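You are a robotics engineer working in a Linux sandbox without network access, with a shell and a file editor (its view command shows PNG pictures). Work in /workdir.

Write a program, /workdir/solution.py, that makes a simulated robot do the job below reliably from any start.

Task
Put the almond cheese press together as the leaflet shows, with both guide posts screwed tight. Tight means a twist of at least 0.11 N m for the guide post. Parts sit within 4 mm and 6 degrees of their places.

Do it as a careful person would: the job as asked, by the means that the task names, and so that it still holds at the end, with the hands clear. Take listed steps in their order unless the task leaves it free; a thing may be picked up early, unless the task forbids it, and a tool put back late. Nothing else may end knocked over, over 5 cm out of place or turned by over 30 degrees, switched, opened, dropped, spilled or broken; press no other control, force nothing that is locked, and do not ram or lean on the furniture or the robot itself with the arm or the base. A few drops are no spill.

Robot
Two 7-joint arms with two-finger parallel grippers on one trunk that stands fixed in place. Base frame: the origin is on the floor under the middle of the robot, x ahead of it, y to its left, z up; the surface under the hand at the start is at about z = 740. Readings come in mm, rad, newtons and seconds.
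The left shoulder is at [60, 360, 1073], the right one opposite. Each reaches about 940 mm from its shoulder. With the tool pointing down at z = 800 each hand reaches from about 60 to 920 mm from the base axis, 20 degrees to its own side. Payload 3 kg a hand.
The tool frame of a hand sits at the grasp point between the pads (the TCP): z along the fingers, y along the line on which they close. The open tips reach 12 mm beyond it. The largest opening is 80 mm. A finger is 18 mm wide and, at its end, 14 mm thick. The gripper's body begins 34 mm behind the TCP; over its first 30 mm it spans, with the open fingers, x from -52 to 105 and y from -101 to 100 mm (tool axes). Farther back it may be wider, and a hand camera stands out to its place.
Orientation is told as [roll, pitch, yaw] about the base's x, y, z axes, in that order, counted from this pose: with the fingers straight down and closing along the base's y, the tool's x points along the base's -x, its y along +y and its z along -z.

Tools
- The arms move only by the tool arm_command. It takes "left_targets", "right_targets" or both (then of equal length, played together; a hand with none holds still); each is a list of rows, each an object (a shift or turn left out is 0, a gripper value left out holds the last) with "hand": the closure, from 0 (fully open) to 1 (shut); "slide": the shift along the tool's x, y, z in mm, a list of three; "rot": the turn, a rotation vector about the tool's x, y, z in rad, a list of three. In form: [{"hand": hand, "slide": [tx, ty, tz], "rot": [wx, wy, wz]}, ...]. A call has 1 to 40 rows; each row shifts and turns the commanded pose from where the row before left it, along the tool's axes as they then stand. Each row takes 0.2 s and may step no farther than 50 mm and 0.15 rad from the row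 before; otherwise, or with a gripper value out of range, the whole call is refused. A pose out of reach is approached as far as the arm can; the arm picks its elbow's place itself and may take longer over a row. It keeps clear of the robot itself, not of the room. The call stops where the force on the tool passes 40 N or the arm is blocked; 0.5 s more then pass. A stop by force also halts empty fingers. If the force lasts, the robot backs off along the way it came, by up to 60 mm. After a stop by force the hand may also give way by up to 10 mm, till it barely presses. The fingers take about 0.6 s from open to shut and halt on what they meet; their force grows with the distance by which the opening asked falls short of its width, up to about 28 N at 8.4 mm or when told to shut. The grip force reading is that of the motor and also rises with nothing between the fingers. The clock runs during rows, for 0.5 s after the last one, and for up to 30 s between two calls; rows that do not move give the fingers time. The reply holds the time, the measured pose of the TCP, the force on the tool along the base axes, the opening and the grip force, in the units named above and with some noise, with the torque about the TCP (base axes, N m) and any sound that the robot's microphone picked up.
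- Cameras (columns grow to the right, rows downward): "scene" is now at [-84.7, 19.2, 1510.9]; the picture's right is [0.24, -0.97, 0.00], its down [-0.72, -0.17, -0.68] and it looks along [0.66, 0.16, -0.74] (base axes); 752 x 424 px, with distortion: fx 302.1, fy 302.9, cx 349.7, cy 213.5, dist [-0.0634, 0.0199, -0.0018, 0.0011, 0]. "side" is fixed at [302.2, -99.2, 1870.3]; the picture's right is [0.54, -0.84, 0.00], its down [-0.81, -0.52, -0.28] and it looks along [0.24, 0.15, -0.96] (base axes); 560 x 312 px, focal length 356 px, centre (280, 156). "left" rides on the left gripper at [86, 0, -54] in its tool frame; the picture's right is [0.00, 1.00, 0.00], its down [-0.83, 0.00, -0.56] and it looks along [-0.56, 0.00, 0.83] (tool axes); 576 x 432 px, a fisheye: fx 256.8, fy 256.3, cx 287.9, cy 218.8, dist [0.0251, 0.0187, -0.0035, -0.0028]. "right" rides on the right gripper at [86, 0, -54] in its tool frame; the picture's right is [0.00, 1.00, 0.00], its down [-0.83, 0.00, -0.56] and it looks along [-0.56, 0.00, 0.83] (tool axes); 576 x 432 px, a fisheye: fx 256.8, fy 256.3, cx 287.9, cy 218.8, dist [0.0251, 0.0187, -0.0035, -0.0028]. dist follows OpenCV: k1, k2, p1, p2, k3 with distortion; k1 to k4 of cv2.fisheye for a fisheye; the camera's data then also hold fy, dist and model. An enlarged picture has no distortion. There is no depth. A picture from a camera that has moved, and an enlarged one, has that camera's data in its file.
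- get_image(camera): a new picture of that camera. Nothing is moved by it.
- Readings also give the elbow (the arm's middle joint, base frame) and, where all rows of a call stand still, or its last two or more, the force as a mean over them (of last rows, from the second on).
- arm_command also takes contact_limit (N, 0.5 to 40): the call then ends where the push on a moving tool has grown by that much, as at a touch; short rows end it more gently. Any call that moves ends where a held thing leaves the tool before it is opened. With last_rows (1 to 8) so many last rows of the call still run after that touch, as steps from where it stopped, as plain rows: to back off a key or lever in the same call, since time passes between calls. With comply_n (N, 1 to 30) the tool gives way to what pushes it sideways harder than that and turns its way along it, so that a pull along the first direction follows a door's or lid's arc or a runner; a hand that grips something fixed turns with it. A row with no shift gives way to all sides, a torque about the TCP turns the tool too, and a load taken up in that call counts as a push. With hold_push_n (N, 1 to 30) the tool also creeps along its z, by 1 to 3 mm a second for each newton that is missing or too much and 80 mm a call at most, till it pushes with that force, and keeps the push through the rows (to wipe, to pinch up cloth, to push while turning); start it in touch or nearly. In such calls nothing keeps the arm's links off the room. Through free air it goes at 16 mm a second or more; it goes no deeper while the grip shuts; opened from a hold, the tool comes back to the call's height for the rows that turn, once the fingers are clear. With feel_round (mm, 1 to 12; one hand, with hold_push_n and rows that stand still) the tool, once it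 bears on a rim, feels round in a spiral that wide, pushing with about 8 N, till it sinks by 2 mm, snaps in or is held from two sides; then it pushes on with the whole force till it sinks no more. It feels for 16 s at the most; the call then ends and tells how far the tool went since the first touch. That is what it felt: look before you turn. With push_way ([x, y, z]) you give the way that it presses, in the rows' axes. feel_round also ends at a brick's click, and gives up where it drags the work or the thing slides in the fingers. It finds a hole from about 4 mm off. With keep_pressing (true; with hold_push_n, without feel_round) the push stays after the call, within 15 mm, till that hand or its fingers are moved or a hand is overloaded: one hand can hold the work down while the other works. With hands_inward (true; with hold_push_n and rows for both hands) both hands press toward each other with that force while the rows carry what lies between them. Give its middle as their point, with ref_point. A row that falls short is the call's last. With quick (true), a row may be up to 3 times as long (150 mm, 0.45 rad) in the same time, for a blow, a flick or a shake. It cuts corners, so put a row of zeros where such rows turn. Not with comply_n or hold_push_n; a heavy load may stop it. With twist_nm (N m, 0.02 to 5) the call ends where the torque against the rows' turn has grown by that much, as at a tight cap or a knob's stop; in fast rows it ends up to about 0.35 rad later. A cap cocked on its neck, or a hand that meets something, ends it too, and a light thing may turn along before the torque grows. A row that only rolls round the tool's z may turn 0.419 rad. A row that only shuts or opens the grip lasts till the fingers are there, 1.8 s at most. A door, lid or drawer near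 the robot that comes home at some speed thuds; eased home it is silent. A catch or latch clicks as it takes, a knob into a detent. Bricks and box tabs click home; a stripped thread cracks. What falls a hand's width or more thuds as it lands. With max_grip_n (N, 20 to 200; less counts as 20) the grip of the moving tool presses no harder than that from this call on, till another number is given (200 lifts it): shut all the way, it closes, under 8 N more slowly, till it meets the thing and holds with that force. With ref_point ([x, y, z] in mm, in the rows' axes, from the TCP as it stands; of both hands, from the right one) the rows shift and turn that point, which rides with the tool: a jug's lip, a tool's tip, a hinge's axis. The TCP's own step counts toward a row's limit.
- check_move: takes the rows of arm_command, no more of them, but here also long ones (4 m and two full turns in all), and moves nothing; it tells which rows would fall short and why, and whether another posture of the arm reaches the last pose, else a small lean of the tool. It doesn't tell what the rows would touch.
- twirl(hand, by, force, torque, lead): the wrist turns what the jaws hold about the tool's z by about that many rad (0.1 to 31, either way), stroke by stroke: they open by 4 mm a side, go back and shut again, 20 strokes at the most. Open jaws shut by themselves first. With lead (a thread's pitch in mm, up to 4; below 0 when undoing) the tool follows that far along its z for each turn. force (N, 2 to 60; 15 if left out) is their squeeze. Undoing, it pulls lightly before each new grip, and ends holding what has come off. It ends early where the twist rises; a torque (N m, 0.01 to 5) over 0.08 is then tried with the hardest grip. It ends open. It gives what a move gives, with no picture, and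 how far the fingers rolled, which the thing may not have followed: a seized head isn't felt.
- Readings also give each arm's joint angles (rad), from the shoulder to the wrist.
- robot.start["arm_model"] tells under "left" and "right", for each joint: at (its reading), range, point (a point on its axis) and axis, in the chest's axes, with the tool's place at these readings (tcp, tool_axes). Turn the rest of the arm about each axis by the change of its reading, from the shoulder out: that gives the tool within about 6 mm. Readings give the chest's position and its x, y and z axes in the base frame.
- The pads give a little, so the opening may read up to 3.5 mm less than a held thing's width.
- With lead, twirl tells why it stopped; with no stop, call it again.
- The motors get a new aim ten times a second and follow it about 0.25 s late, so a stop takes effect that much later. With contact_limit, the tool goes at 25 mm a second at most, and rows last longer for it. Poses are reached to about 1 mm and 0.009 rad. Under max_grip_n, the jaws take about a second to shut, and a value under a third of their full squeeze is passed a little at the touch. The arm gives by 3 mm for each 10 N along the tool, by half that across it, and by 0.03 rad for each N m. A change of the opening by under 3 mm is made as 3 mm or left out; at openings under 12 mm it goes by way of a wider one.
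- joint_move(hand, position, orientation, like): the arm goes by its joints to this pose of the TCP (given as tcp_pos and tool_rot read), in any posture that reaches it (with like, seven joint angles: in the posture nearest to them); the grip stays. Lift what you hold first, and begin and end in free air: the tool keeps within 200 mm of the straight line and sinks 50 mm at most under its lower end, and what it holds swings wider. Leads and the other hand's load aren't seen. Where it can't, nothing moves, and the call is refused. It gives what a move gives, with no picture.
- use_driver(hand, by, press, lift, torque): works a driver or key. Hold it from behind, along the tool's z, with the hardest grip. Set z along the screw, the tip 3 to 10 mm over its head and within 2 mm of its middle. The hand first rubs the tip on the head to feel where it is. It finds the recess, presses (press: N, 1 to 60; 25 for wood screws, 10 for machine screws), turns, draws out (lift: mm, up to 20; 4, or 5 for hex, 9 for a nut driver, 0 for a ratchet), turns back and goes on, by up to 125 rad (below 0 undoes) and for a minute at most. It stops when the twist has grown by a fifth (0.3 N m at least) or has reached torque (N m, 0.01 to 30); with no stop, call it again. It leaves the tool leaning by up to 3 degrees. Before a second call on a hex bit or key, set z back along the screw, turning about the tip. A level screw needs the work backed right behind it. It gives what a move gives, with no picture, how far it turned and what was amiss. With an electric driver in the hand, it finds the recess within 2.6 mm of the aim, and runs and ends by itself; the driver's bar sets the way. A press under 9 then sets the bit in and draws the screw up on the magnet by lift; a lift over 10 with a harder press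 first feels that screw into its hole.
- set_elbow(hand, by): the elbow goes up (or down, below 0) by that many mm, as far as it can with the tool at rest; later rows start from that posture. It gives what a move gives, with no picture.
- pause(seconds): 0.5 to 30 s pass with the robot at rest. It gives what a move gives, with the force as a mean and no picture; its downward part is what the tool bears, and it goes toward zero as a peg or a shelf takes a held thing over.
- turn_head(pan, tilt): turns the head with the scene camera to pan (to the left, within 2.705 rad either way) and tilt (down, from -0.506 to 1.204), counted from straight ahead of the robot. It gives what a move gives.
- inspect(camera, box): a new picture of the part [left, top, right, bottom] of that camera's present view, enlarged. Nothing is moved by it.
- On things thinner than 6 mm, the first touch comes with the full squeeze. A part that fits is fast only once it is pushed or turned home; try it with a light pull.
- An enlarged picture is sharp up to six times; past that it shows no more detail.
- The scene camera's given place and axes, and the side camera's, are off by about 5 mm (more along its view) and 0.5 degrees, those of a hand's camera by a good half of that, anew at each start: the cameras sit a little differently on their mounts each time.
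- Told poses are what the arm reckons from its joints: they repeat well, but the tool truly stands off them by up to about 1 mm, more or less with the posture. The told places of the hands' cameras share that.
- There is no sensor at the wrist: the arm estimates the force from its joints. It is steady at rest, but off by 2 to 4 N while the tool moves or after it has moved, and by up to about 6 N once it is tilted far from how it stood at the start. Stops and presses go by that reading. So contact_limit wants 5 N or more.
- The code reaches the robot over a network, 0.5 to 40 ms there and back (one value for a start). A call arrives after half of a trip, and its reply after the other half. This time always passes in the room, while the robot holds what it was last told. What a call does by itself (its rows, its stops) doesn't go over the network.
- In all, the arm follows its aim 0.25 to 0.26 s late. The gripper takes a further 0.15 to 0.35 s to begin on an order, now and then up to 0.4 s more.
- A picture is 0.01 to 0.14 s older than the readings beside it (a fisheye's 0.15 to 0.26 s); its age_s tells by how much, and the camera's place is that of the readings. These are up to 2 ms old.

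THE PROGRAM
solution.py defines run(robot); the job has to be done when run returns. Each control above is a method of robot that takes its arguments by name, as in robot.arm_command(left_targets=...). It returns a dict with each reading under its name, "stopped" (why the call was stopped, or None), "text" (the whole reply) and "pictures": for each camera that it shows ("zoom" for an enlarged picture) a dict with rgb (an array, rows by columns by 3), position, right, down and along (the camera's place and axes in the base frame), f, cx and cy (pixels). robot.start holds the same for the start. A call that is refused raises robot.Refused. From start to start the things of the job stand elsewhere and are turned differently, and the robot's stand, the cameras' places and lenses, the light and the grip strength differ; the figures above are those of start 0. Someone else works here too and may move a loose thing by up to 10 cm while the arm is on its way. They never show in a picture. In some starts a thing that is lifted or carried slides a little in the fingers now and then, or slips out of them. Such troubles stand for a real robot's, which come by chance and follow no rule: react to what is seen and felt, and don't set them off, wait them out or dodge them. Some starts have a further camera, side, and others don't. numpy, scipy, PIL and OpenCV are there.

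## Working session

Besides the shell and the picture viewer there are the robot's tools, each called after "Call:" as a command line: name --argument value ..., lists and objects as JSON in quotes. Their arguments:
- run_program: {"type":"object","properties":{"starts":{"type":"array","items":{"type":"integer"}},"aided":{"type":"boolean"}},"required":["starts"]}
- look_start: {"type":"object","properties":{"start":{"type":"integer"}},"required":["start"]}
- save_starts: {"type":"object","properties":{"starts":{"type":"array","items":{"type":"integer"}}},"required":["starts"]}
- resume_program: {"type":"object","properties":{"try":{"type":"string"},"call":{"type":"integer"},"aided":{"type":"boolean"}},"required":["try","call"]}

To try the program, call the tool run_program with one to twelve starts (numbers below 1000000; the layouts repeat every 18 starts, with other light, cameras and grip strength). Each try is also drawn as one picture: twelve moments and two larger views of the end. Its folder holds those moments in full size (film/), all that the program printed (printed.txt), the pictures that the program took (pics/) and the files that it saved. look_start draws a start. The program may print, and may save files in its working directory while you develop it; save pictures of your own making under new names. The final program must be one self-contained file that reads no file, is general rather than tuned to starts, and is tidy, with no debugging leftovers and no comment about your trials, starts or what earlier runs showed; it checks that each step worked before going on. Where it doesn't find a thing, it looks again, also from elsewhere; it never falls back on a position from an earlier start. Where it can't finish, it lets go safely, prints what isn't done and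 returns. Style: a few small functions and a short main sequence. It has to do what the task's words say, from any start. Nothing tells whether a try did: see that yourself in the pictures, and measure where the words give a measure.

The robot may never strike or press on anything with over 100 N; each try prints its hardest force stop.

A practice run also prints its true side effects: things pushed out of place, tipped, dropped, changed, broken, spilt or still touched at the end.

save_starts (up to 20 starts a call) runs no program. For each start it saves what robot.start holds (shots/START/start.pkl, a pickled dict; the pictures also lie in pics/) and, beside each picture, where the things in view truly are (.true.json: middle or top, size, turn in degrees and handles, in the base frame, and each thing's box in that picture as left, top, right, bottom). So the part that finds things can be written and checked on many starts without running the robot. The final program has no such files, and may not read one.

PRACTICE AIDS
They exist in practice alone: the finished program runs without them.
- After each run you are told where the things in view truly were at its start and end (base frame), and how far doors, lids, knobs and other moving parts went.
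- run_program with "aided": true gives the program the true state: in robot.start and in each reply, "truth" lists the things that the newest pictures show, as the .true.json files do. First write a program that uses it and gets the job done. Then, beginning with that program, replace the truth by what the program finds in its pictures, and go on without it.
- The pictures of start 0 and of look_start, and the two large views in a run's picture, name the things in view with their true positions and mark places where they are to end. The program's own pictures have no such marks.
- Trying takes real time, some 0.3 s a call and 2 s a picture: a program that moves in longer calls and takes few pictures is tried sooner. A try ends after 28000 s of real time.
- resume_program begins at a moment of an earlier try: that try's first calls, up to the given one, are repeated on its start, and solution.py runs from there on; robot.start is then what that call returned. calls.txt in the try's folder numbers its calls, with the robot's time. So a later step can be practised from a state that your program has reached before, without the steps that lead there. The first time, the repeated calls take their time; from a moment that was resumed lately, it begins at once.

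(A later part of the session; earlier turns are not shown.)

```bash
cd /workdir; cat dev/e_cell.py dev/f_plan.py
```

```text
# ---------------------------------------------------------------- the work place

class Cell:
    """The robot and what it knows of the table."""

    def __init__(self, robot):
        self.robot = robot
        self.arms = [Arm(robot, "left"), Arm(robot, "right")]
        self.press, self.loose = [], []
        self.bare = self.clutter = np.zeros((0, 3))
        self.correction = np.eye(4)

    def others(self, *things):
        return [t for t in self.press + self.loose if t not in things]

    def obstacles(self, *without):
        return np.vstack([self.clutter] + [t.surface() for t in self.others(*without)])


def clearance(thing, points):
    near = points[norm(points[:, :2] - thing.xy, axis=1) < 280]
    return thing.distance(near).min(initial=100.0)


def body(arm, T):
    return Thing("hand", T, BODY + [Prism(130, 130, 140, 280, 65.0, *arm.wrist(T)[:2])])


def routes(arm, goal):
    """Ways up, across and down to the goal, the lowest first: direct, or turning with a level hand."""
    for height in np.arange(min(arm.T[2, 3], goal[2, 3]), 1151, 15):
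        ends = [lifted(T, max(0, height - T[2, 3])) for T in (arm.T, goal)]
        yield ends
        if max(map(lean, ends)) > 0.1:
            yield [ends[0], *(pose(520, 150 * arm.sign, T[2, 3], heading(T)) for T in ends), ends[1]]


def travel(cell, arm, goal):
    """Go to the goal no higher than the hand and its load need to stay clear, the other arm aside."""
    for other in cell.arms:
        if other is not arm and norm(other.T[:3, 3] - other.home[:3, 3]) > 20:
            travel(cell, other, other.home)
    points = np.vstack([cell.obstacles(arm.load), AREA[::7] + [0, 0, TABLE]])

    def clear(T):
        moving = [body(arm, T), Thing("hand", T, fingers(arm.opening))]
        if arm.load:
            moving.append(arm.load.at(T @ arm.hold))
        return all(clearance(thing, points) > 20 for thing in moving)

    def passable(stops, *tests):
        poses = [T for a, b in zip(stops, stops[1:]) for T in arm.path(a, b, 25.0, 0.2)]
        return all(test(T) for test in tests for T in poses)

    for tests in ((arm.reaches, clear), (clear,)):
        for stops in routes(arm, goal):
            if passable(stops, *tests):
                for T in (*stops, goal):
                    arm.move(T)
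                return
    raise Trouble(f"the {arm.side} hand has no free way")


def scene_views(cell):
    """With the arms aside: the head's whole picture and two enlarged halves of the table."""
    for arm in cell.arms:
        travel(cell, arm, arm.home)
    whole = cell.robot.get_image(camera="scene")["pictures"]["scene"]
    pics = [whole]
    for span in ((-470, 180), (0, 640)):
        uv = pixels(whole, camera_pose(whole), np.array([[x, y, z] for x, z in ((300, 740), (980, 840)) for y in span]))
        box = np.r_[uv.min(0), uv.max(0)].clip(0, whole["rgb"].shape[1::-1] * 2)
        pics.append(cell.robot.inspect(camera="scene", box=[int(b) for b in box])["pictures"]["zoom"])
    return [View(pic, cell.correction) for pic in pics]


def calibrate_hand(cell, arm, base):
    """Find how the hand's camera sits on its mount, from views of the base from several sides."""
    x, y = base.xy - arm.shoulder[:2]
    views = []
    for turn, height in ((0, 1080), (-1.5, 980), (-0.7, 1040), (0, 970), (0.7, 1040), (1.5, 980)):
        T = pose(*base.xy, height, np.arctan2(y, x) + turn) @ pose(-150)
        if arm.reaches(T):
            travel(cell, arm, T)
            views.append(arm.look([base.at(base.T @ np.diag([1.2, 1.4, 1, 1]))]))
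    base.T = settle(views[0], [base], [], 36, 0.06) @ base.T
    base.T[2, 3] = TABLE
    move, fix, quality = refine(views, [base], base.T, [3, 3, 0, 0, 0, 0.02], [], (5, 3, 2, 1.2, 0.7),
                                [2, 2, 3, 0.005, 0.005, 0.005])
    if quality < 0.5:
        raise Trouble(f"the {arm.side} camera does not see the base clearly")
    base.T, arm.correction = move @ base.T, arm.correction @ fix


def calibrate(cell):
    """Find the base, and from it how the three cameras truly sit."""
    for arm in cell.arms:
        arm.move(lifted(arm.T, max(0, 1080 - arm.T[2, 3])))
        arm.move(arm.home)
    cell.robot.turn_head(pan=0.12, tilt=0.82)
    _, *halves = scene_views(cell)
    found = detect(halves, "base", [])
    if not found:
        raise Trouble("the base is not to be seen")
    base, seen = found[0], found[0].T
    cell.press = [base]
    for arm in cell.arms[::-1]:
        calibrate_hand(cell, arm, base)
    eye = halves[0].T
    turn = Rotation.align_vectors(carry(inv(eye), base.T[None, :3, 3]), carry(inv(eye), seen[None, :3, 3]))[0]
    rough = twist(np.r_[0, 0, 0, turn.as_rotvec()])
    _, fix, _ = refine([corrected(v, rough) for v in halves], [base], base.T, np.zeros(6), [], (5, 3, 2, 1.2),
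                       [5, 5, 10, 0.01, 0.01, 0.01])
    cell.correction = cell.correction @ rough @ fix


def move_press(cell, move):
    for thing in cell.press:
        thing.T = move @ thing.T


def find_press(cell, views):
    """Follow the press, which may have been pushed aside."""
    view = max(views, key=lambda v: in_sight(v, cell.press, []))
    wide = settle(view, cell.press, [], 120, 0.6)
    moves = [settle(view, shifted(cell.press, move), [], 9, 0.06) @ move for move in (np.eye(4), wide)]
    score, move = max(((likeness(view, shifted(cell.press, m), []), m) for m in moves), key=lambda fit: fit[0])
    if score < 0.3:
        raise Trouble("the press is not to be seen")
    move_press(cell, move)


def survey(cell):
    """Find the press and all loose things anew."""
    whole, *halves = scene_views(cell)
    find_press(cell, halves)
    before, known = cell.loose, list(cell.press)
    for kind, count in COUNT.items():
        count -= sum(t.kind == kind for t in known)
        views = [whole] if kind == "leaflet" else halves
        hints = [t for t in before if t.kind == kind]
        if kind == "post":
            hints += [Thing(kind, t.T @ pose(x, 0, 14)) for t in known if t.kind == "stand" for x in (-32, 32)]
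        found = confirm(itertools.product(views, hints), known)[:count]
        if len(found) < count:
            found += detect(views, kind, known + found)
        known += found[:count]
    cell.loose = known[len(cell.press):]
    cell.bare, cell.clutter = chart(halves, known)


# ---------------------------------------------------------------- planning

HOVER = 60.0
SPARE = 14.0
ENVELOPE = Prism(222, 80, 26, 195, 20.0)
Grasp = namedtuple("Grasp", "T width cost fitting")
# Where the fingers may take a part: (x, y, z, yaw) in its frame, its width there, a cost,
# and how far the hand may lean when it fits the part that way (None: only to set it aside).
HOLDS = {
    "post": [((0, 0, 143, 0), 20, 0, 0.0)],
    "tray": [((0, y, 22, 0), 1, 0, 0.3) for y in (-38.7, 38.7)],
    "mould": [((0, 0, 42, 0), 58, 0, 0.3)],
    "follower": [((0, 0, 70, 0), 24, 0, 0.3)],
    "board": [((x, 0, 16, 0), 52, abs(x) / 30, 0.3) for x in (-24, -12, 0, 12, 24)]
    + [((48, 0, 33, yaw), 10, 1, None) for yaw in np.radians([-120, -105, -90, -75, -60, 60, 75, 90, 105, 120])],
    "weight": [((0, 0, 19, 0), 54, 0, 0.3)],
    "bar": [((0, 0, 16, 0), 30, 0, 0.3)] + [((x, 0, 16, 0), 30, abs(x) / 30, None) for x in (-60, -30, 30, 60)],
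}


@lru_cache(None)
def grasps(kind):
    points = Thing(kind, np.eye(4)).surface()
    options = [Grasp(pose(*place, pitch), width, cost + 3 * abs(pitch), most is not None and abs(pitch) <= most)
               for place, width, cost, most in HOLDS[kind] for pitch in (0, 0.15, -0.15, 0.3, -0.3, 0.45, 0.6, 0.75)]
    return [g for g in options if clearance(Thing("hand", g.T, BODY), points) > 4]


def stance(arm, kind, T, grasp, points):
    """The best way to hold a part at T by the grasp: (cost, the part's pose turned to suit)."""
    best = np.inf, None
    for yaw in np.radians(np.arange(0, 360, 15 if kind in ROUND else 180)):
        hand = T @ pose(yaw=yaw) @ grasp.T
        cost = 2 * lean(hand) + 0.1 * arm.roll(hand) ** 2 + max(0, arm.stretch(hand) - 680) / 25
        if cost < best[0] and lean(hand) < 0.9 and arm.reaches(hand) and arm.reaches(lifted(hand, HOVER)):
            tips = Thing("hand", hand, fingers(min(80, grasp.width + SPARE)))
            room, tip_room = clearance(body(arm, hand), points), clearance(tips, points)
            cost += max(0, 25 - room) / 8 + max(0, 12 - tip_room) / 8
            if cost < best[0] and room > 5 and tip_room > 2:
                best = cost, T @ pose(yaw=yaw)
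    return best


Plan = namedtuple("Plan", "cost arm grasp start end")


def plan(cell, part, start, ends, into_press, later=False):
    """The best way for one hand to carry a part from start to one of the ends (cost, pose), or None.

    With later, the part is to be taken when the press has grown to its full height.
    """
    points, best = cell.obstacles(part), Plan(np.inf, None, None, None, None)
    crowd = np.vstack([points, carry(cell.press[0].T, skin(ENVELOPE))]) if later else points
    for grasp, arm in itertools.product(sorted(grasps(part.kind), key=lambda g: g.cost), cell.arms):
        if grasp.cost > best.cost or into_press and not grasp.fitting:
            continue
        taking, first = stance(arm, part.kind, start, grasp, crowd)
        for extra, end in ends:
            if grasp.cost + taking + extra < best.cost:
                putting, last = stance(arm, part.kind, end, grasp, points)
                if grasp.cost + taking + extra + putting < best.cost:
                    best = Plan(grasp.cost + taking + extra + putting, arm, grasp, first, last)
    return best if best.arm else None


def free_spots(cell, part):
    """Places on the bare table, between the arms, where the part could wait: (cost, pose)."""
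    taken, bare = cKDTree(cell.obstacles(part)[:, :2]), cKDTree(cell.bare[:, :2])
    spots = []
    for x, y, yaw in itertools.product(range(350, 651, 25), range(-200, 351, 25),
                                       [0] if part.kind in ROUND else np.radians(range(0, 180, 30))):
        T = pose(x, y, TABLE, yaw)
        foot = carry(T, outline(part.solids[0], 9.0)[0])[:, :2]
        room = taken.query(foot)[0].min()
        if room > 25 and np.mean(bare.query(foot)[0] < 10) > 0.5 and foot[:, 0].min() > 310:
            spots.append((max(0, 70 - room) / 15 + norm([x - 500, y - 50]) / 300 + abs(np.cos(yaw)) / 3, T))
    return sorted(spots, key=lambda spot: spot[0])[:12]
```

```bash
cd /workdir; cat dev/g_job.py dev/z_dev.py; cat dev/ev.sh
```

```text
# ---------------------------------------------------------------- handling

def glance(cell, arm, part):
    """From above a part: bring it and its neighbours up to date, or find that one has gone."""
    view = arm.look()
    for thing in cell.loose:
        others = cell.others(thing)
        if thing.kind != "leaflet" and thing.distance(part.T[None, :3, 3]) < 200:
            move = follow(view, [thing], others, 12)
            if move is not None:
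                thing.T = move @ thing.T
            elif thing is part:
                raise Trouble(f"the {part.kind} is not where it was")
    move = follow(arm.look([part]), [part], cell.others(part), 3)
    if move is not None:
        part.T = move @ part.T


def check_hold(arm):
    """Make sure that the load is in the fingers, and find how it sits there."""
    part = arm.load
    view = arm.look([part], 24)
    if arm.opening > arm.way.grasp.width - 5:
        yaw = 0.01 * (part.kind not in ROUND)
        held = refine([view], [part], arm.T, [1, 1, 1, 0.002, 0.002, yaw], [], (1.5, 1.0, 0.7))[0]
        slid = search(view, [part], arm.T, grid_of((7.5, 1.5), 0, (10.5, 1.5), 0, (0.21, 0.015), 0))
        slid = refine([view], shifted([part], slid), arm.T, [2, 1, 2, 0.005, 0.02, yaw], [], (1.5, 1.0, 0.7))[0] @ slid
        scores = [likeness(view, shifted([part], move), []) for move in (held, slid)]
        if max(scores) > 0.3:
            part.T = (slid if scores[1] > scores[0] + 0.05 else held) @ part.T
            arm.hold = inv(arm.T) @ part.T
            return
    raise Trouble(f"the {part.kind} is not in the fingers as it was")


def take(cell, part, way):
    arm, grasp = way.arm, way.grasp
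    part.T = way.start
    arm.grip(grasp.width + SPARE)
    travel(cell, arm, lifted(part.T @ grasp.T, HOVER))
    glance(cell, arm, part)
    goal = part.T @ grasp.T
    arm.way = way._replace(start=part.T)
    arm.move(lifted(goal, HOVER), 1.5)
    arm.lower(goal)
    if arm.T[2, 3] > goal[2, 3] + 3:
        raise Trouble(f"the fingers met something on the way to the {part.kind}")
    arm.grip(0)
    x, _, z = (inv(arm.T) @ goal)[:3, 3]
    arm.load, arm.hold = part, pose(x, 0, z) @ inv(grasp.T)
    if arm.go(lifted(arm.T, 30), 8.0):
        raise Trouble(f"the {part.kind} did not come up")
    check_hold(arm)


def bring_down(arm, end, depth):
    """Lower the load from depth above the pose end till it touches; returns how high it then is."""
    arm.move(lifted(end @ inv(arm.hold), depth + 14), 1.5)
    arm.go(arm.aim(lifted(end, depth + 4)), 4.0)
    arm.lower(arm.aim(lifted(end, -6)))
    return arm.load.T[2, 3] - end[2, 3]


def release(arm):
    arm.load = None
    arm.grip(arm.way.grasp.width + SPARE)
    arm.way = None
    arm.move(lifted(arm.T, HOVER))


def set_down(cell, arm, end):
    part, depth = arm.load, 14 * (arm.load.kind == "post")
    travel(cell, arm, lifted(end @ inv(arm.hold), depth + 25))
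    check_hold(arm)
    if bring_down(arm, end, depth) > 5:
        raise Trouble(f"the {part.kind} met something on the way down")
    release(arm)
    part.T = end
    glance(cell, arm, part)


def set_aside(cell, part, slot):
    """Bring a part to a free spot from where it can be fitted."""
    spots = [(cost + way.cost, T) for cost, T in free_spots(cell, part)
             if (way := plan(cell, part, T, [(0, slot)], True, later=True))]
    way = plan(cell, part, part.T, spots, False)
    if not way:
        raise Trouble(f"no hand can get at the {part.kind}")
    take(cell, part, way)
    set_down(cell, way.arm, way.end)


def free_hands(cell):
    """Put back what a hand still holds, and draw the hands up."""
    for arm in cell.arms:
        arm.command([{}])
        if arm.load and arm.opening > max(1, arm.way.grasp.width - 5):
            set_down(cell, arm, arm.way.start)
        elif arm.way:
            release(arm)


def persist(cell, action, *arguments):
    """Try an action till it works, freeing the hands and looking round after each failure."""
    for attempt in range(6):
        try:
            if attempt:
                free_hands(cell)
                survey(cell)
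            return action(cell, *arguments)
        except Trouble as trouble:
            print(f"Setback: {trouble}.")
    raise Trouble("the setbacks did not end")


# ---------------------------------------------------------------- the press

THREAD = 5.0
# For each part: what carries it, how high its place is on that, and how far it sinks in on the way there.
Seat = namedtuple("Seat", "support height depth")
SEATS = {"post": Seat("base", 26 + THREAD, 8), "tray": Seat("base", 26, 5), "mould": Seat("tray", 4, 20),
         "follower": Seat("mould", 4, 51), "board": Seat("base", 109, 86), "weight": Seat("board", 16, 26),
         "bar": Seat("base", 177, 18)}


def slot_of(cell, kind, x):
    """The pose in which a part belongs, x along the press, and the things that guide it there."""
    base, seat = cell.press[0], SEATS[kind]
    target = carry(base.T, np.array([x, 0, 0]))[:2]
    support = min((t for t in cell.press if t.kind == seat.support), key=lambda t: norm(t.xy - target))
    guides = [t for t in cell.press if t.kind == "post"] if kind in ("board", "bar") else [support]
    return support.T @ pose(x * (kind != "follower"), 0, seat.height), guides


def track_press(cell, arm):
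    """Follow the press in the hand's wide view; returns how it has moved."""
    move = follow(arm.look(), cell.press, cell.loose, 30, 0.15)
    if move is None:
        raise Trouble("the press is not where it was")
    move_press(cell, move)
    return move


def sight(cell, way, guides, height):
    """Measure the guides with the empty hand that high over the way's end; returns how they have moved."""
    way.arm.grip(way.grasp.width + SPARE)
    travel(cell, way.arm, lifted(way.end @ way.grasp.T, height))
    rough = track_press(cell, way.arm)
    fine = follow(way.arm.look(guides), guides, cell.others(*guides), 3, 0.015)
    return rough if fine is None else fine @ rough


def seated(cell, arm, part, end):
    """Whether the hand's camera shows the part in its place."""
    part, others = part.at(end), cell.others(part)
    view = arm.look([part], 24)
    rough = search(view, [part], end, grid_of((6, 1.5), (6, 1.5), (6, 1.5), 0, 0, 0), others)
    fine = refine([view], shifted([part], rough), end, [2, 2, 2, 0.02, 0.02, 0.02], others)[0]
    part.T = fine @ rough @ end
    return (likeness(view, [part], others) > 0.3 and norm(part.xy - end[:2, 3]) < 3.5
            and abs(part.T[2, 3] - end[2, 3]) < 3.5 and lean(part.T) < 0.06)


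def insert(cell, arm, end):
    """Lower the load into its place, measuring it anew each time it won't go home."""
    part, seat = arm.load, SEATS[arm.load.kind]
    travel(cell, arm, lifted(end @ inv(arm.hold), seat.depth + 25))
    for _ in range(3):
        check_hold(arm)
        if abs(bring_down(arm, end, seat.depth)) < 2.5:
            return release(arm)
        arm.go(lifted(arm.T, end[2, 3] + seat.depth + 25 - part.T[2, 3]), 6.0)
    raise Trouble(f"the {part.kind} does not go home")


def nearest(cell, kind, slot):
    parts = [t for t in cell.loose if t.kind == kind]
    if not parts:
        raise Trouble(f"no {kind} is to be seen")
    return min(parts, key=lambda t: norm(t.xy - slot[:2, 3]))


def make_room(cell, kind):
    """Move a long part now if the finished press would stand in the way of taking it."""
    slot = slot_of(cell, kind, 0)[0]
    part = nearest(cell, kind, slot)
    if not plan(cell, part, part.T, [(0, slot)], True, later=True):
        set_aside(cell, part, slot)


def fit(cell, kind, x):
    slot, guides = slot_of(cell, kind, x)
    part = nearest(cell, kind, slot)
    way = plan(cell, part, part.T, [(0, slot)], True)
    if not way:
        set_aside(cell, part, slot)
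        way = plan(cell, part, part.T, [(0, slot)], True)
        if not way:
            raise Trouble(f"no hand can fit the {kind}")
    move = sight(cell, way, guides, 25 + SEATS[kind].depth * (kind in ("board", "bar")))
    take(cell, part, way)
    insert(cell, way.arm, move @ way.end)
    if not seated(cell, way.arm, part, move @ way.end):
        raise Trouble(f"the {kind} does not sit right")
    part.T = move @ slot
    cell.loose.remove(part)
    cell.press.append(part)


def screw(cell, x):
    """Turn the post that was fitted last till it is down and tight."""
    post = cell.press[-1]
    way = plan(cell, post, post.T, [(0, post.T)], True)
    if not way:
        raise Trouble("no hand can get at the post")
    arm, goal = way.arm, sight(cell, way, [post], HOVER) @ way.end @ way.grasp.T
    arm.way = way
    arm.move(lifted(goal, HOVER), 1.5)
    arm.lower(goal)
    for _ in range(4):
        stopped = arm.call("twirl", hand=arm.side, by=30, force=20, torque=0.18, lead=1.25)
        if stopped:
            break
    release(arm)
    post.T = lifted(slot_of(cell, "post", x)[0], -THREAD)
    track_press(cell, arm)
    if "torque asked" not in (stopped or "") or not seated(cell, arm, post, post.T):
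        raise Trouble("the post is not down and tight")


def run(robot):
    cell = Cell(robot)
    calibrate(cell)
    survey(cell)
    for kind in ("board", "bar"):
        persist(cell, make_room, kind)
    for x in (100, -100):
        persist(cell, fit, "post", x)
        persist(cell, screw, x)
    for kind, x in (("tray", 0), ("mould", 38), ("mould", -38), ("follower", 38), ("follower", -38),
                    ("board", 0), ("weight", 48), ("weight", -48), ("bar", 0)):
        persist(cell, fit, kind, x)
    for arm in cell.arms:
        travel(cell, arm, arm.home)




# ================================================================ development only
import functools, pickle, time, traceback
LOG = open('log.txt', 'w')
NAMES = {'press base': 'base', 'drip tray': 'tray', 'cheese mould': 'mould', 'follower': 'follower', 'iron weight': 'weight',
         'pressing board': 'board', 'tie bar': 'bar', 'guide post': 'post', 'peg block': 'stand', 'cheese press leaflet': 'leaflet'}
DEV = {'n': 0, 'depth': 0, 'truth': [], 'pic': 0, 'fit': 0}
np.set_printoptions(precision=2, suppress=True, linewidth=200)


def log(*a):
    LOG.write('  ' * DEV['depth'] + ' '.join(str(x) for x in a) + '\n'); LOG.flush()


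def pv(T):
    r = Rotation.from_matrix(T[:3, :3]).as_euler('xyz')
    return '(%.1f %.1f %.1f | %.3f %.3f %.3f)' % (*T[:3, 3], *r[::-1])


def tv(T):
    return '[%.2f %.2f %.2f | %.4f %.4f %.4f]' % (*T[:3, 3], *Rotation.from_matrix(T[:3, :3]).as_rotvec())


def vs_truth(t):
    c = [q for q in DEV['truth'] if NAMES.get(q['name']) == t.kind]
    if not c or t.kind == 'leaflet':
        return ''
    q = min(c, key=lambda q: norm(np.array(q['centre'][:2]) - t.xy))
    return 'TRUE %s z%s yaw %s tilt %s err %s' % (q['centre'][:2], q['foot_top_z'], q['yaw'], q['tilt'], t.xy - q['centre'][:2])


def show(x):
    if isinstance(x, Thing): return x.kind + pv(x.T)
    if isinstance(x, Arm): return x.side
    if isinstance(x, Cell): return ''
    if type(x).__name__ == 'Plan': return 'Plan(%.2f %s g%s w%s from %s to %s)' % (x.cost, x.arm.side, pv(x.grasp.T), x.grasp.width, pv(x.start), pv(x.end))
    if isinstance(x, list): return ' '.join(show(y) for y in x)
    if isinstance(x, np.ndarray) and x.shape == (4, 4): return pv(x)
    return str(x)[:120]


class Spy:
    def __init__(s, robot):
        s._r, s.start, s.Refused = robot, robot.start, robot.Refused
        DEV['truth'] = robot.start.get('truth', [])

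    def __getattr__(s, name):
        def call(**kw):
            r = getattr(s._r, name)(**kw)
            DEV['n'] += 1
            if r.get('truth'):
                DEV['truth'] = r['truth']
            side = kw.get('hand') or next((k[:-8] for k in kw if k.endswith('_targets')), None)
            opts = {k: v for k, v in kw.items() if not k.endswith('_targets')}
            if name in ('get_image', 'inspect'):
                DEV['pic'] += 1
                log('#%d' % DEV['n'], name, opts, 'pic', DEV['pic'])
            elif side and side + '_tcp_pos' in r:
                rows = kw.get(side + '_targets', [])
                if rows != [{}] or r['stopped']:
                    log('#%d t%.0f' % (DEV['n'], r['t']), name[:5], side[0], len(rows), opts or '', r[side + '_tcp_pos'], r[side + '_tool_rot'], 'F', r[side + '_contact_force'],
                        'w', r[side + '_grip_width'], r[side + '_finger_force'], (r['stopped'] or '')[:90])
                extra = [l for l in r['text'].splitlines() if not l.startswith(('left_', 'right_', 't:', 'chest', 'head pan')) and 'joints allow' not in l and 'force on the tool changed' not in l]
                if extra: log('   TEXT', ' / '.join(extra)[:700])
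            else:
                log('#%d' % DEV['n'], name, opts, r.get('text', '')[:100].replace('\n', ' '))
            return r
        return call


def traced(name):
    f = globals()[name]
    @functools.wraps(f)
    def g(*a, **k):
        if name == 'glance': DEV['part'] = a[2]
        log('>', name, *[show(x) for x in a]); DEV['depth'] += 1
        try:
            r = f(*a, **k)
            if name in ('seated', 'bring_down'): log('=', name, r)
            return r
        except Trouble as e:
            log('!! TROUBLE', e); raise
        finally:
            DEV['depth'] -= 1
            if name == 'survey':
                for t in a[0].press + a[0].loose: log('   ', show(t), vs_truth(t))
            if name == 'calibrate':
                log('corr', [tv(x.correction) for x in a[0].arms + [a[0]]])
            if name == 'check_hold':
                log('hold', a[0].load.kind, tv(a[0].hold @ a[0].way.grasp.T), vs_truth(a[0].load))
    globals()[name] = g


for _n in ('calibrate', 'calibrate_hand', 'survey', 'glance', 'check_hold', 'take', 'release', 'set_down', 'set_aside', 'sight', 'screw', 'insert', 'fit',
           'seated', 'bring_down', 'free_hands', 'find_press', 'make_room'):
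    if _n in globals(): traced(_n)

_refine = refine
def refine(views, things, frame, sigma, others=(), *a, **k):
    move, fix, q = _refine(views, things, frame, sigma, others, *a, **k)
    names = [f.name for f in traceback.extract_stack()]
    if 'confirm' not in names and not ('glance' in names and views[0].pic.get('model') and things[0] is not DEV.get('part') and norm(things[0].xy - DEV['part'].xy) > 20):
        t = things[0].at(move @ things[0].T)
        v = corrected(views[0], fix)
        DEV['fit'] += 1
        log('fit%d' % DEV['fit'], show(t), 'd', tv(inv(things[0].T) @ t.T), 'q %.2f like %.2f' % (q, likeness(v, shifted(things, move), others)), vs_truth(t))
        im = cv2.resize(v.pic['rgb'], None, fx=1.5, fy=1.5)
        for u in v.edges(shifted(things, move), others)[1]:
            cv2.circle(im, tuple(int(x) for x in ((u + 0.5) * 1.5 - 0.5) * 8), 8, (255, 0, 255), -1, cv2.LINE_AA, 3)
        cv2.putText(im, 'fit%d %s q%.2f' % (DEV['fit'], t.kind, q), (5, 22), 0, 0.8, (255, 255, 0), 2)
        cv2.imwrite('fit%03d.jpg' % DEV['fit'], im[..., ::-1], [cv2.IMWRITE_JPEG_QUALITY, 85])
    return move, fix, q


_run = run
def run(robot):
    t0 = time.time()
    try:
        _run(Spy(robot))
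    except Exception:
        log(traceback.format_exc()); print(traceback.format_exc()[-600:])
    print('real %.0f s cpu %.0f s' % (time.time() - t0, time.process_time()))
#!/bin/bash
# usage: ev.sh folder before after [nth range]
grep -v "get_image\|inspect" $1/log.txt | sed 's/^ *//; s/arm_c //; s/{.contact_limit.: 7}/CL/; s/stopped in row/stop/; s/TRUE //' | awk -v B=$2 -v A=$3 '{l[NR]=$0} /!! TROUBLE/{ if(!(l[NR-1] ~ /!! TROUBLE/) && !(l[NR-1] ~ /^hold/ && l[NR-2] ~ /!! TROUBLE/)) t[++n]=NR} END{for(i=1;i<=n;i++) if(i>='${4:-1}' && i<='${5:-99}'){print "-----",i; for(k=t[i]-B;k<=t[i]+A;k++) print substr(l[k],1,215)}}'
```

```bash
cd /workdir; ls . dev dev/old runs shots 2>/dev/null | head -150; cat dev/build.sh; cat dev/common.py dev/t_plan.py dev/t_det.py; nproc; free -g
```

```text
.:
__pycache__
dev
pics
runs
shots
solution.py
start0

dev:
a_geom.py
b_vision.py
base0.py
build.sh
bundle.pkl
bundle.py
c_find.py
common.py
d_arm.py
e1.py
e2.py
e3.py
e4.py
e_cell.py
ev.sh
f_plan.py
g_job.py
mont.py
old
ortho.py
q.sh
show.py
t_col.py
t_det.py
t_dims.py
t_lay.py
t_model.py
t_plan.py
x1.py
x2.py
z_dev.py

dev/old:
a_geom.py
b_vision.py
base0.py
bundle.py
c_find.py
common.py
d_arm.py
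e1.py
e2.py
e3.py
e4.py
e_cell.py
f_job.py
mont.py
ortho.py
show.py
t_col.py
t_det.py
t_dims.py
t_lay.py
t_model.py
t_plan.py
x1.py
x2.py
z_dev.py

runs:
002_start0
003_start0
004_start0
005_start0
006_start0
007_start19
007_start20
007_start21
007_start22
007_start23
007_start24
007_start25
007_start26
007_start27
007_start29
007_start32
007_start34
008_start0
008_start1
009_start1
010_start0
010_start1
011_start2
011_start3
011_start4
011_start5
011_start6
011_start7
011_start8
011_start9

shots:
0
1
10
11
12
13
14
15
16
17
2
3
4
5
6
7
8
9
#!/bin/bash
# usage: build.sh [extra files]
cd /workdir/dev; cat a_geom.py b_vision.py c_find.py d_arm.py e_cell.py f_plan.py g_job.py "$@" > ../solution.py; python3 -m py_compile ../solution.py && wc -l ../solution.py
import json, glob, pickle, time, sys
NAMES={'press base':'base','drip tray':'tray','cheese mould':'mould','follower':'follower','iron weight':'weight','pressing board':'board','tie bar':'bar','guide post':'post','peg block':'stand','cheese press leaflet':'leaflet'}
def load(*files):
    g={}
    exec(''.join(open('/workdir/dev/'+f).read() for f in files), g)
    return g
def truth(n):
    things={}
    for f in glob.glob(f'/workdir/shots/{n%18}/pics/*.true.json'):
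        for t in json.load(open(f))['things']:
            if t['name'] in NAMES: things[(t['name'],tuple(t['centre']))]=t
    return list(things.values())
from common import *
G=load('a_geom.py','b_vision.py','c_find.py','d_arm.py','e_cell.py','f_plan.py','g_job.py')
globals().update(G)
class Fake:
    def __init__(s,n): s.start=pickle.load(open(f'/workdir/shots/{n}/start.pkl','rb'))
def world(n):
    cell=Cell(Fake(n))
    for t in truth(n):
        k=NAMES[t['name']]; y=np.radians(t['yaw'])
        T=pose(*t['centre'][:2],t['foot_top_z'][0],y)
        if k=='leaflet': T=T@pose(0,-96.5,2,roll=np.radians(60))
        (cell.press if k=='base' else cell.loose).append(Thing(k,T))
    cell.bare=AREA[(AREA[:,1]>-440)&(AREA[:,0]>290)][::3]+[0,0,740]
    cl=[np.zeros((0,3))]
    for f in glob.glob(f'/workdir/shots/{n}/pics/*scene.true.json'):
        for t in json.load(open(f))['things']:
            if t['name'] not in NAMES and 'leaflet' not in t['name']:
                cl.append(Thing('x',pose(*t['centre'][:2],t['foot_top_z'][0],np.radians(t['yaw'])),[Prism(*t['size'][:2],0,t['size'][2],1.0)]).surface())
    cell.clutter=np.vstack(cl)
    return cell
def d(w): return '%s p%.2f x%.0f c%.1f'%(w.arm.side[0],Rotation.from_matrix(w.grasp.T[:3,:3]).as_euler('xyz')[1],w.grasp.T[0,3],w.cost)
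def take(cell,part,way): out.append(part.kind[:3]+'['+d(way)+']'); cell.cur=part
def set_down(cell,arm,end): cell.cur.T=end; out.append('@%d,%d'%tuple(end[:2,3]))
def persist(cell,f,*a): return f(cell,*a)
G.update(take=take,set_down=set_down,insert=lambda *a:0,seated=lambda *a:1,sight=lambda *a:np.eye(4),screw=lambda *a:0,persist=persist,calibrate=lambda c:0,survey=lambda c:0,travel=lambda *a:0)
if __name__=='__main__':
  for n in range(int(sys.argv[1]),18,2):
    out=[]; t0=time.time(); c=world(n); G['Cell']=lambda r:c
    try: G['run'](None)
    except Exception as e: out.append('FAIL %r'%e)
    print(n,'%.0fs'%(time.time()-t0),' '.join(out),flush=True)
from common import *
globals().update(load('a_geom.py','b_vision.py','c_find.py'))
for f in sorted(glob.glob('/workdir/runs/007_start*/shots.pkl'))[int(sys.argv[1])::2]:
    n=int(f.split('start')[1].split('/')[0]); d=pickle.load(open(f,'rb'))
    views=[View(d[k]) for k in 'ab']; known=[]; s=''; t0=time.time()
    tr=truth(n); off=None
    for kind,c in COUNT.items():
        vs=[View(d['full'])] if kind=='leaflet' else views
        t1=time.time()
        if kind=='post':
            st=[k for k in known if k.kind=='stand']
            got=confirm([(v,Thing('post',k.T@pose(x,0,14))) for v in vs for k in st for x in (-32,32)],known)
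        else: got=detect(vs,kind,known)
        s+=' %s(%.0fs):'%(kind[:3],time.time()-t1)
        for i,g in enumerate(got):
            cand=[np.array(t['centre'][:2]) for t in tr if NAMES[t['name']]==kind]
            if kind=='leaflet': cand=[np.array(t['centre'][:2])-96.5*np.array([-np.sin(np.radians(t['yaw'])),np.cos(np.radians(t['yaw']))]) for t in tr if NAMES[t['name']]==kind]
            e=min([g.xy-p for p in cand],key=norm) if cand else np.zeros(2)
            if kind=='base' and i==0: off=e
            s+=' %s%.2f/%.0f'%('' if i<c else 'x',max(likeness(v,[g],known) for v in vs),norm(e-off) if off is not None else 0)
        known+=got[:c]
        if len(got)<c: s+=' MISSING'
    bare,cl=chart(views,known)
    im=np.zeros((77,121,3),np.uint8)
    for p in bare: im[int((1020-p[0])/10),int((700-p[1])/10)]=(0,90,0)
    for p in cl: im[int((1020-p[0])/10),int((700-p[1])/10)]=(0,0,100+int(p[2]-740))
    for k in known:
        for p in k.surface():
            if p[0]<1020: im[int((1020-p[0])/10),int((700-p[1])/10),0]=255
    cv2.imwrite('/workdir/pics/ch%d.png'%n,cv2.resize(im,None,fx=3,fy=3,interpolation=0))
    print(n,'%.0fs'%(time.time()-t0),s,flush=True)
2
               total        used        free      shared  buff/cache   available
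Mem:               3           0           3           0           0           3
Swap:              0           0           0
```

View /workdir/start0/pics/000_scene.png

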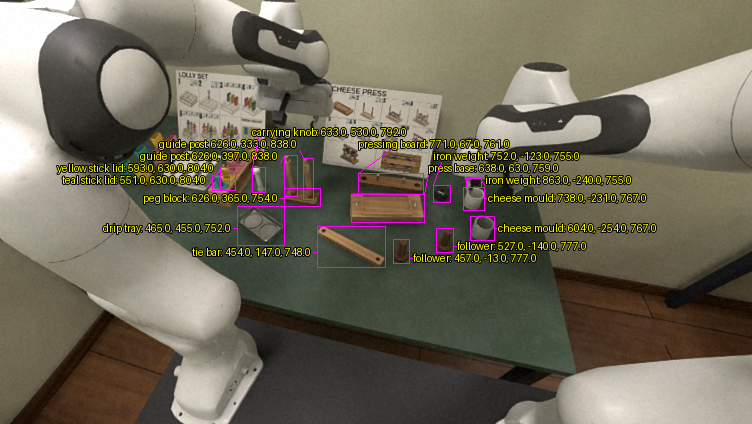

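```bash
cd /workdir; for s in 2 3 4 5 6 7 8 9; do echo "== $s"; cat runs/011_start$s/printed.txt | cut -c1-150 | head -20; done; ls runs/011_start5 | head -20
```

```text
== 2
real 1063 s cpu 71 s
== 3
real 1109 s cpu 74 s
== 4
real 1240 s cpu 74 s
== 5
Setback: the follower is not where it was.
Setback: the follower did not come up.
Setback: the follower is not where it was.
Setback: the follower is not where it was.
Setback: the follower is not where it was.
Setback: the follower is not where it was.
Traceback (most recent call last):
  File "solution.py", line 1222, in run
    _run(Spy(robot))
    ~~~~^^^^^^^^^^^^
  File "solution.py", line 1098, in run
    persist(cell, fit, kind, x)
    ~~~~~~~^^^^^^^^^^^^^^^^^^^^
  File "solution.py", line 969, in persist
    raise Trouble("the setbacks did not end")
<run_path>.Trouble: the setbacks did not end

real 1054 s cpu 81 s
== 6
Setback: the left hand fell short.
Setback: the mould does not go home.
Setback: the mould does not go home.
real 1659 s cpu 88 s
== 7
Setback: the follower is not in the fingers as it was.
Setback: the follower is not in the fingers as it was.
Setback: the follower is not in the fingers as it was.
Setback: the follower is not in the fingers as it was.
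Setback: the follower is not in the fingers as it was.
Setback: the follower is not in the fingers as it was.
Traceback (most recent call last):
  File "solution.py", line 1222, in run
    _run(Spy(robot))
    ~~~~^^^^^^^^^^^^
  File "solution.py", line 1098, in run
    persist(cell, fit, kind, x)
    ~~~~~~~^^^^^^^^^^^^^^^^^^^^
  File "solution.py", line 969, in persist
    raise Trouble("the setbacks did not end")
<run_path>.Trouble: the setbacks did not end

real 838 s cpu 62 s
== 8
Setback: the follower is not in the fingers as it was.
Setback: the bar is not in the fingers as it was.
Setback: the left hand was stopped: stopped in row 5 (left hand): the held thing left the tool; the commanded pose is now the measured one.
Setback: the bar is not where it was.
Setback: the bar is not where it was.
Setback: the bar is not where it was.
Setback: the bar is not where it was.
Traceback (most recent call last):
  File "solution.py", line 1222, in run
    _run(Spy(robot))
    ~~~~^^^^^^^^^^^^
  File "solution.py", line 1098, in run
    persist(cell, fit, kind, x)
    ~~~~~~~^^^^^^^^^^^^^^^^^^^^
  File "solution.py", line 969, in persist
    raise Trouble("the setbacks did not end")
<run_path>.Trouble: the setbacks did not end

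real 1311 s cpu 98 s
== 9
Setback: the left hand was stopped: stopped in row 14 (left hand): the held thing left the tool; the commanded pose is now the measured one.
Setback: the board is not where it was.
Setback: the left hand was stopped: stopped in row 4 (left hand): the held thing left the tool; the commanded pose is now the measured one.
real 1288 s cpu 91 s
calls.txt
film
film.png
fit001.jpg
fit002.jpg
fit003.jpg
fit004.jpg
fit005.jpg
fit006.jpg
fit007.jpg
fit008.jpg
fit009.jpg
fit010.jpg
fit011.jpg
fit012.jpg
fit013.jpg
fit014.jpg
fit015.jpg
fit016.jpg
fit017.jpg
```

```bash
cd /workdir; for s in 2 3 4 5 6 7 8 9; do echo "== $s"; grep -n "left the tool" -B3 -A2 runs/011_start$s/log.txt | grep -v "get_image\|inspect" | sed 's/  */ /g' | cut -c1-220; done
```

```text
== 2
== 3
== 4
== 5
511- #342 t684 arm_c l 1 [428.3, -140.0, 869.9] [0.002, 0.003, -1.833] F [-0.4, 0.4, 2.7] w 37.8 0.2 
512- #343 t688 arm_c l 20 {'contact_limit': 7} [427.8, -139.4, 809.7] [0.0, 0.003, -1.833] F [-0.3, -0.8, 0.9] w 37.8 0.1 
513- #344 t689 arm_c l 1 [427.8, -139.5, 809.9] [0.002, 0.003, -1.833] F [-0.2, -0.9, 1.1] w 22.9 33.1 
514: #345 t691 arm_c l 4 [428.1, -139.1, 840.3] [0.002, 0.003, -1.833] F [0.1, 0.9, 0.5] w 0.0 26.0 stopped in row 4 (left hand): the held thing left the tool; the commanded pose is now the 
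515: TEXT stopped in row 4 (left hand): the held thing left the tool; the commanded pose is now the measured one
516- !! TROUBLE the follower did not come up
517- !! TROUBLE the follower did not come up
== 6
== 7
== 8
430- #300 t595 arm_c r 1 [802.9, -227.1, 809.5] [0.0, 0.0, 1.047] F [-2.3, -3.4, -0.1] w 23.1 27.8 
431- #301 t597 arm_c r 4 [802.8, -227.1, 839.6] [0.0, 0.0, 1.047] F [0.4, -1.9, -2.6] w 23.4 0.0 
432- > check_hold right
433: #302 t597 arm_c r 1 [802.7, -227.1, 839.8] [0.0, 0.0, 1.047] F [0.6, -2.0, -2.7] w 0.0 21.3 stopped in row 1 (right hand): the held thing left the tool; the commanded pose is now the
434: TEXT stopped in row 1 (right hand): the held thing left the tool; the commanded pose is now the measured one
436- !! TROUBLE the follower is not in the fingers as it was
--
834- fit142 bar(442.6 126.2 768.8 | 0.149 -0.001 -0.004) d [-0.14 0.71 2.03 | 0.0001 0.0012 -0.0013] q 0.90 like 0.70 TRUE [442.0, 125.0] z[770.0, 786.0] yaw 8.0 tilt 0 err [0.57 1.23]
835- hold bar [-0.02 0.70 -0.60 | 0.0000 -0.0000 -0.0012] TRUE [442.0, 125.0] z[770.0, 786.0] yaw 8.0 tilt 0 err [0.62 1.23]
836- > insert left (662.1 38.0 917.0 | -1.551 0.000 0.000)
837: #554 t914 arm_c l 5 [443.1, 125.0, 921.0] [-0.002, -0.004, 0.15] F [-1.2, -3.7, 0.1] w 0.0 22.1 stopped in row 5 (left hand): the held thing left the tool; the commanded pose is now the 
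838: TEXT stopped in row 5 (left hand): the held thing left the tool; the commanded pose is now the measured one
839: !! TROUBLE the left hand was stopped: stopped in row 5 (left hand): the held thing left the tool; the commanded pose is now the measured one
840: !! TROUBLE the left hand was stopped: stopped in row 5 (left hand): the held thing left the tool; the commanded pose is now the measured one
841-> free_hands 
842- > release left
== 9
82- hold board [0.74 0.10 -0.13 | 0.0002 0.0006 -0.0005] TRUE [792.0, 218.0] z[770.0, 812.0] yaw -88.0 tilt 0 err [-1.79 0.22]
83- > set_down left (475.0 -150.0 740.0 | 1.571 0.000 0.000)
84- #58 t111 arm_c l 2 [787.8, 266.3, 873.2] [0.002, -0.002, -0.228] F [-1.0, 0.6, -1.0] w 9.5 43.2 
85: #59 t114 arm_c l 14 [472.5, -100.9, 873.8] [-0.002, 0.003, -0.267] F [-1.6, 0.3, -0.8] w 0.0 34.1 stopped in row 14 (left hand): the held thing left the tool; the commanded pose is now the
86: TEXT stopped in row 14 (left hand): the held thing left the tool; the commanded pose is now the measured one
87: !! TROUBLE the left hand was stopped: stopped in row 14 (left hand): the held thing left the tool; the commanded pose is now the measured one
88: !! TROUBLE the left hand was stopped: stopped in row 14 (left hand): the held thing left the tool; the commanded pose is now the measured one
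89: !! TROUBLE the left hand was stopped: stopped in row 14 (left hand): the held thing left the tool; the commanded pose is now the measured one
90-> free_hands 
91- > release left
--
677- fit115 weight(616.6 -18.3 769.8 | -2.356 -0.001 -0.004) d [-0.38 -0.34 0.23 | 0.0000 0.0069 -0.0000] q 1.00 like 0.53 TRUE [617.0, -19.0] z[770.0, 801.0] yaw 153.0 tilt 0 err [-0.38 0.71]
678- hold weight [-1.02 -0.34 -0.15 | -0.0001 -0.0011 -0.0000] TRUE [617.0, -19.0] z[770.0, 801.0] yaw 153.0 tilt 0 err [-0.19 0.9 ]
679- > insert left (638.0 234.8 865.0 | -1.663 0.000 0.000)
680: #440 t821 arm_c l 6 [615.8, -19.4, 898.1] [0.002, 0.007, -2.356] F [-0.9, 0.3, -0.2] w 0.0 31.9 stopped in row 4 (left hand): the held thing left the tool; the commanded pose is now the 
681: TEXT stopped in row 4 (left hand): the held thing left the tool; the commanded pose is now the measured one
682: !! TROUBLE the left hand was stopped: stopped in row 4 (left hand): the held thing left the tool; the commanded pose is now the measured one
683: !! TROUBLE the left hand was stopped: stopped in row 4 (left hand): the held thing left the tool; the commanded pose is now the measured one
684-> free_hands 
685- > release left
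```

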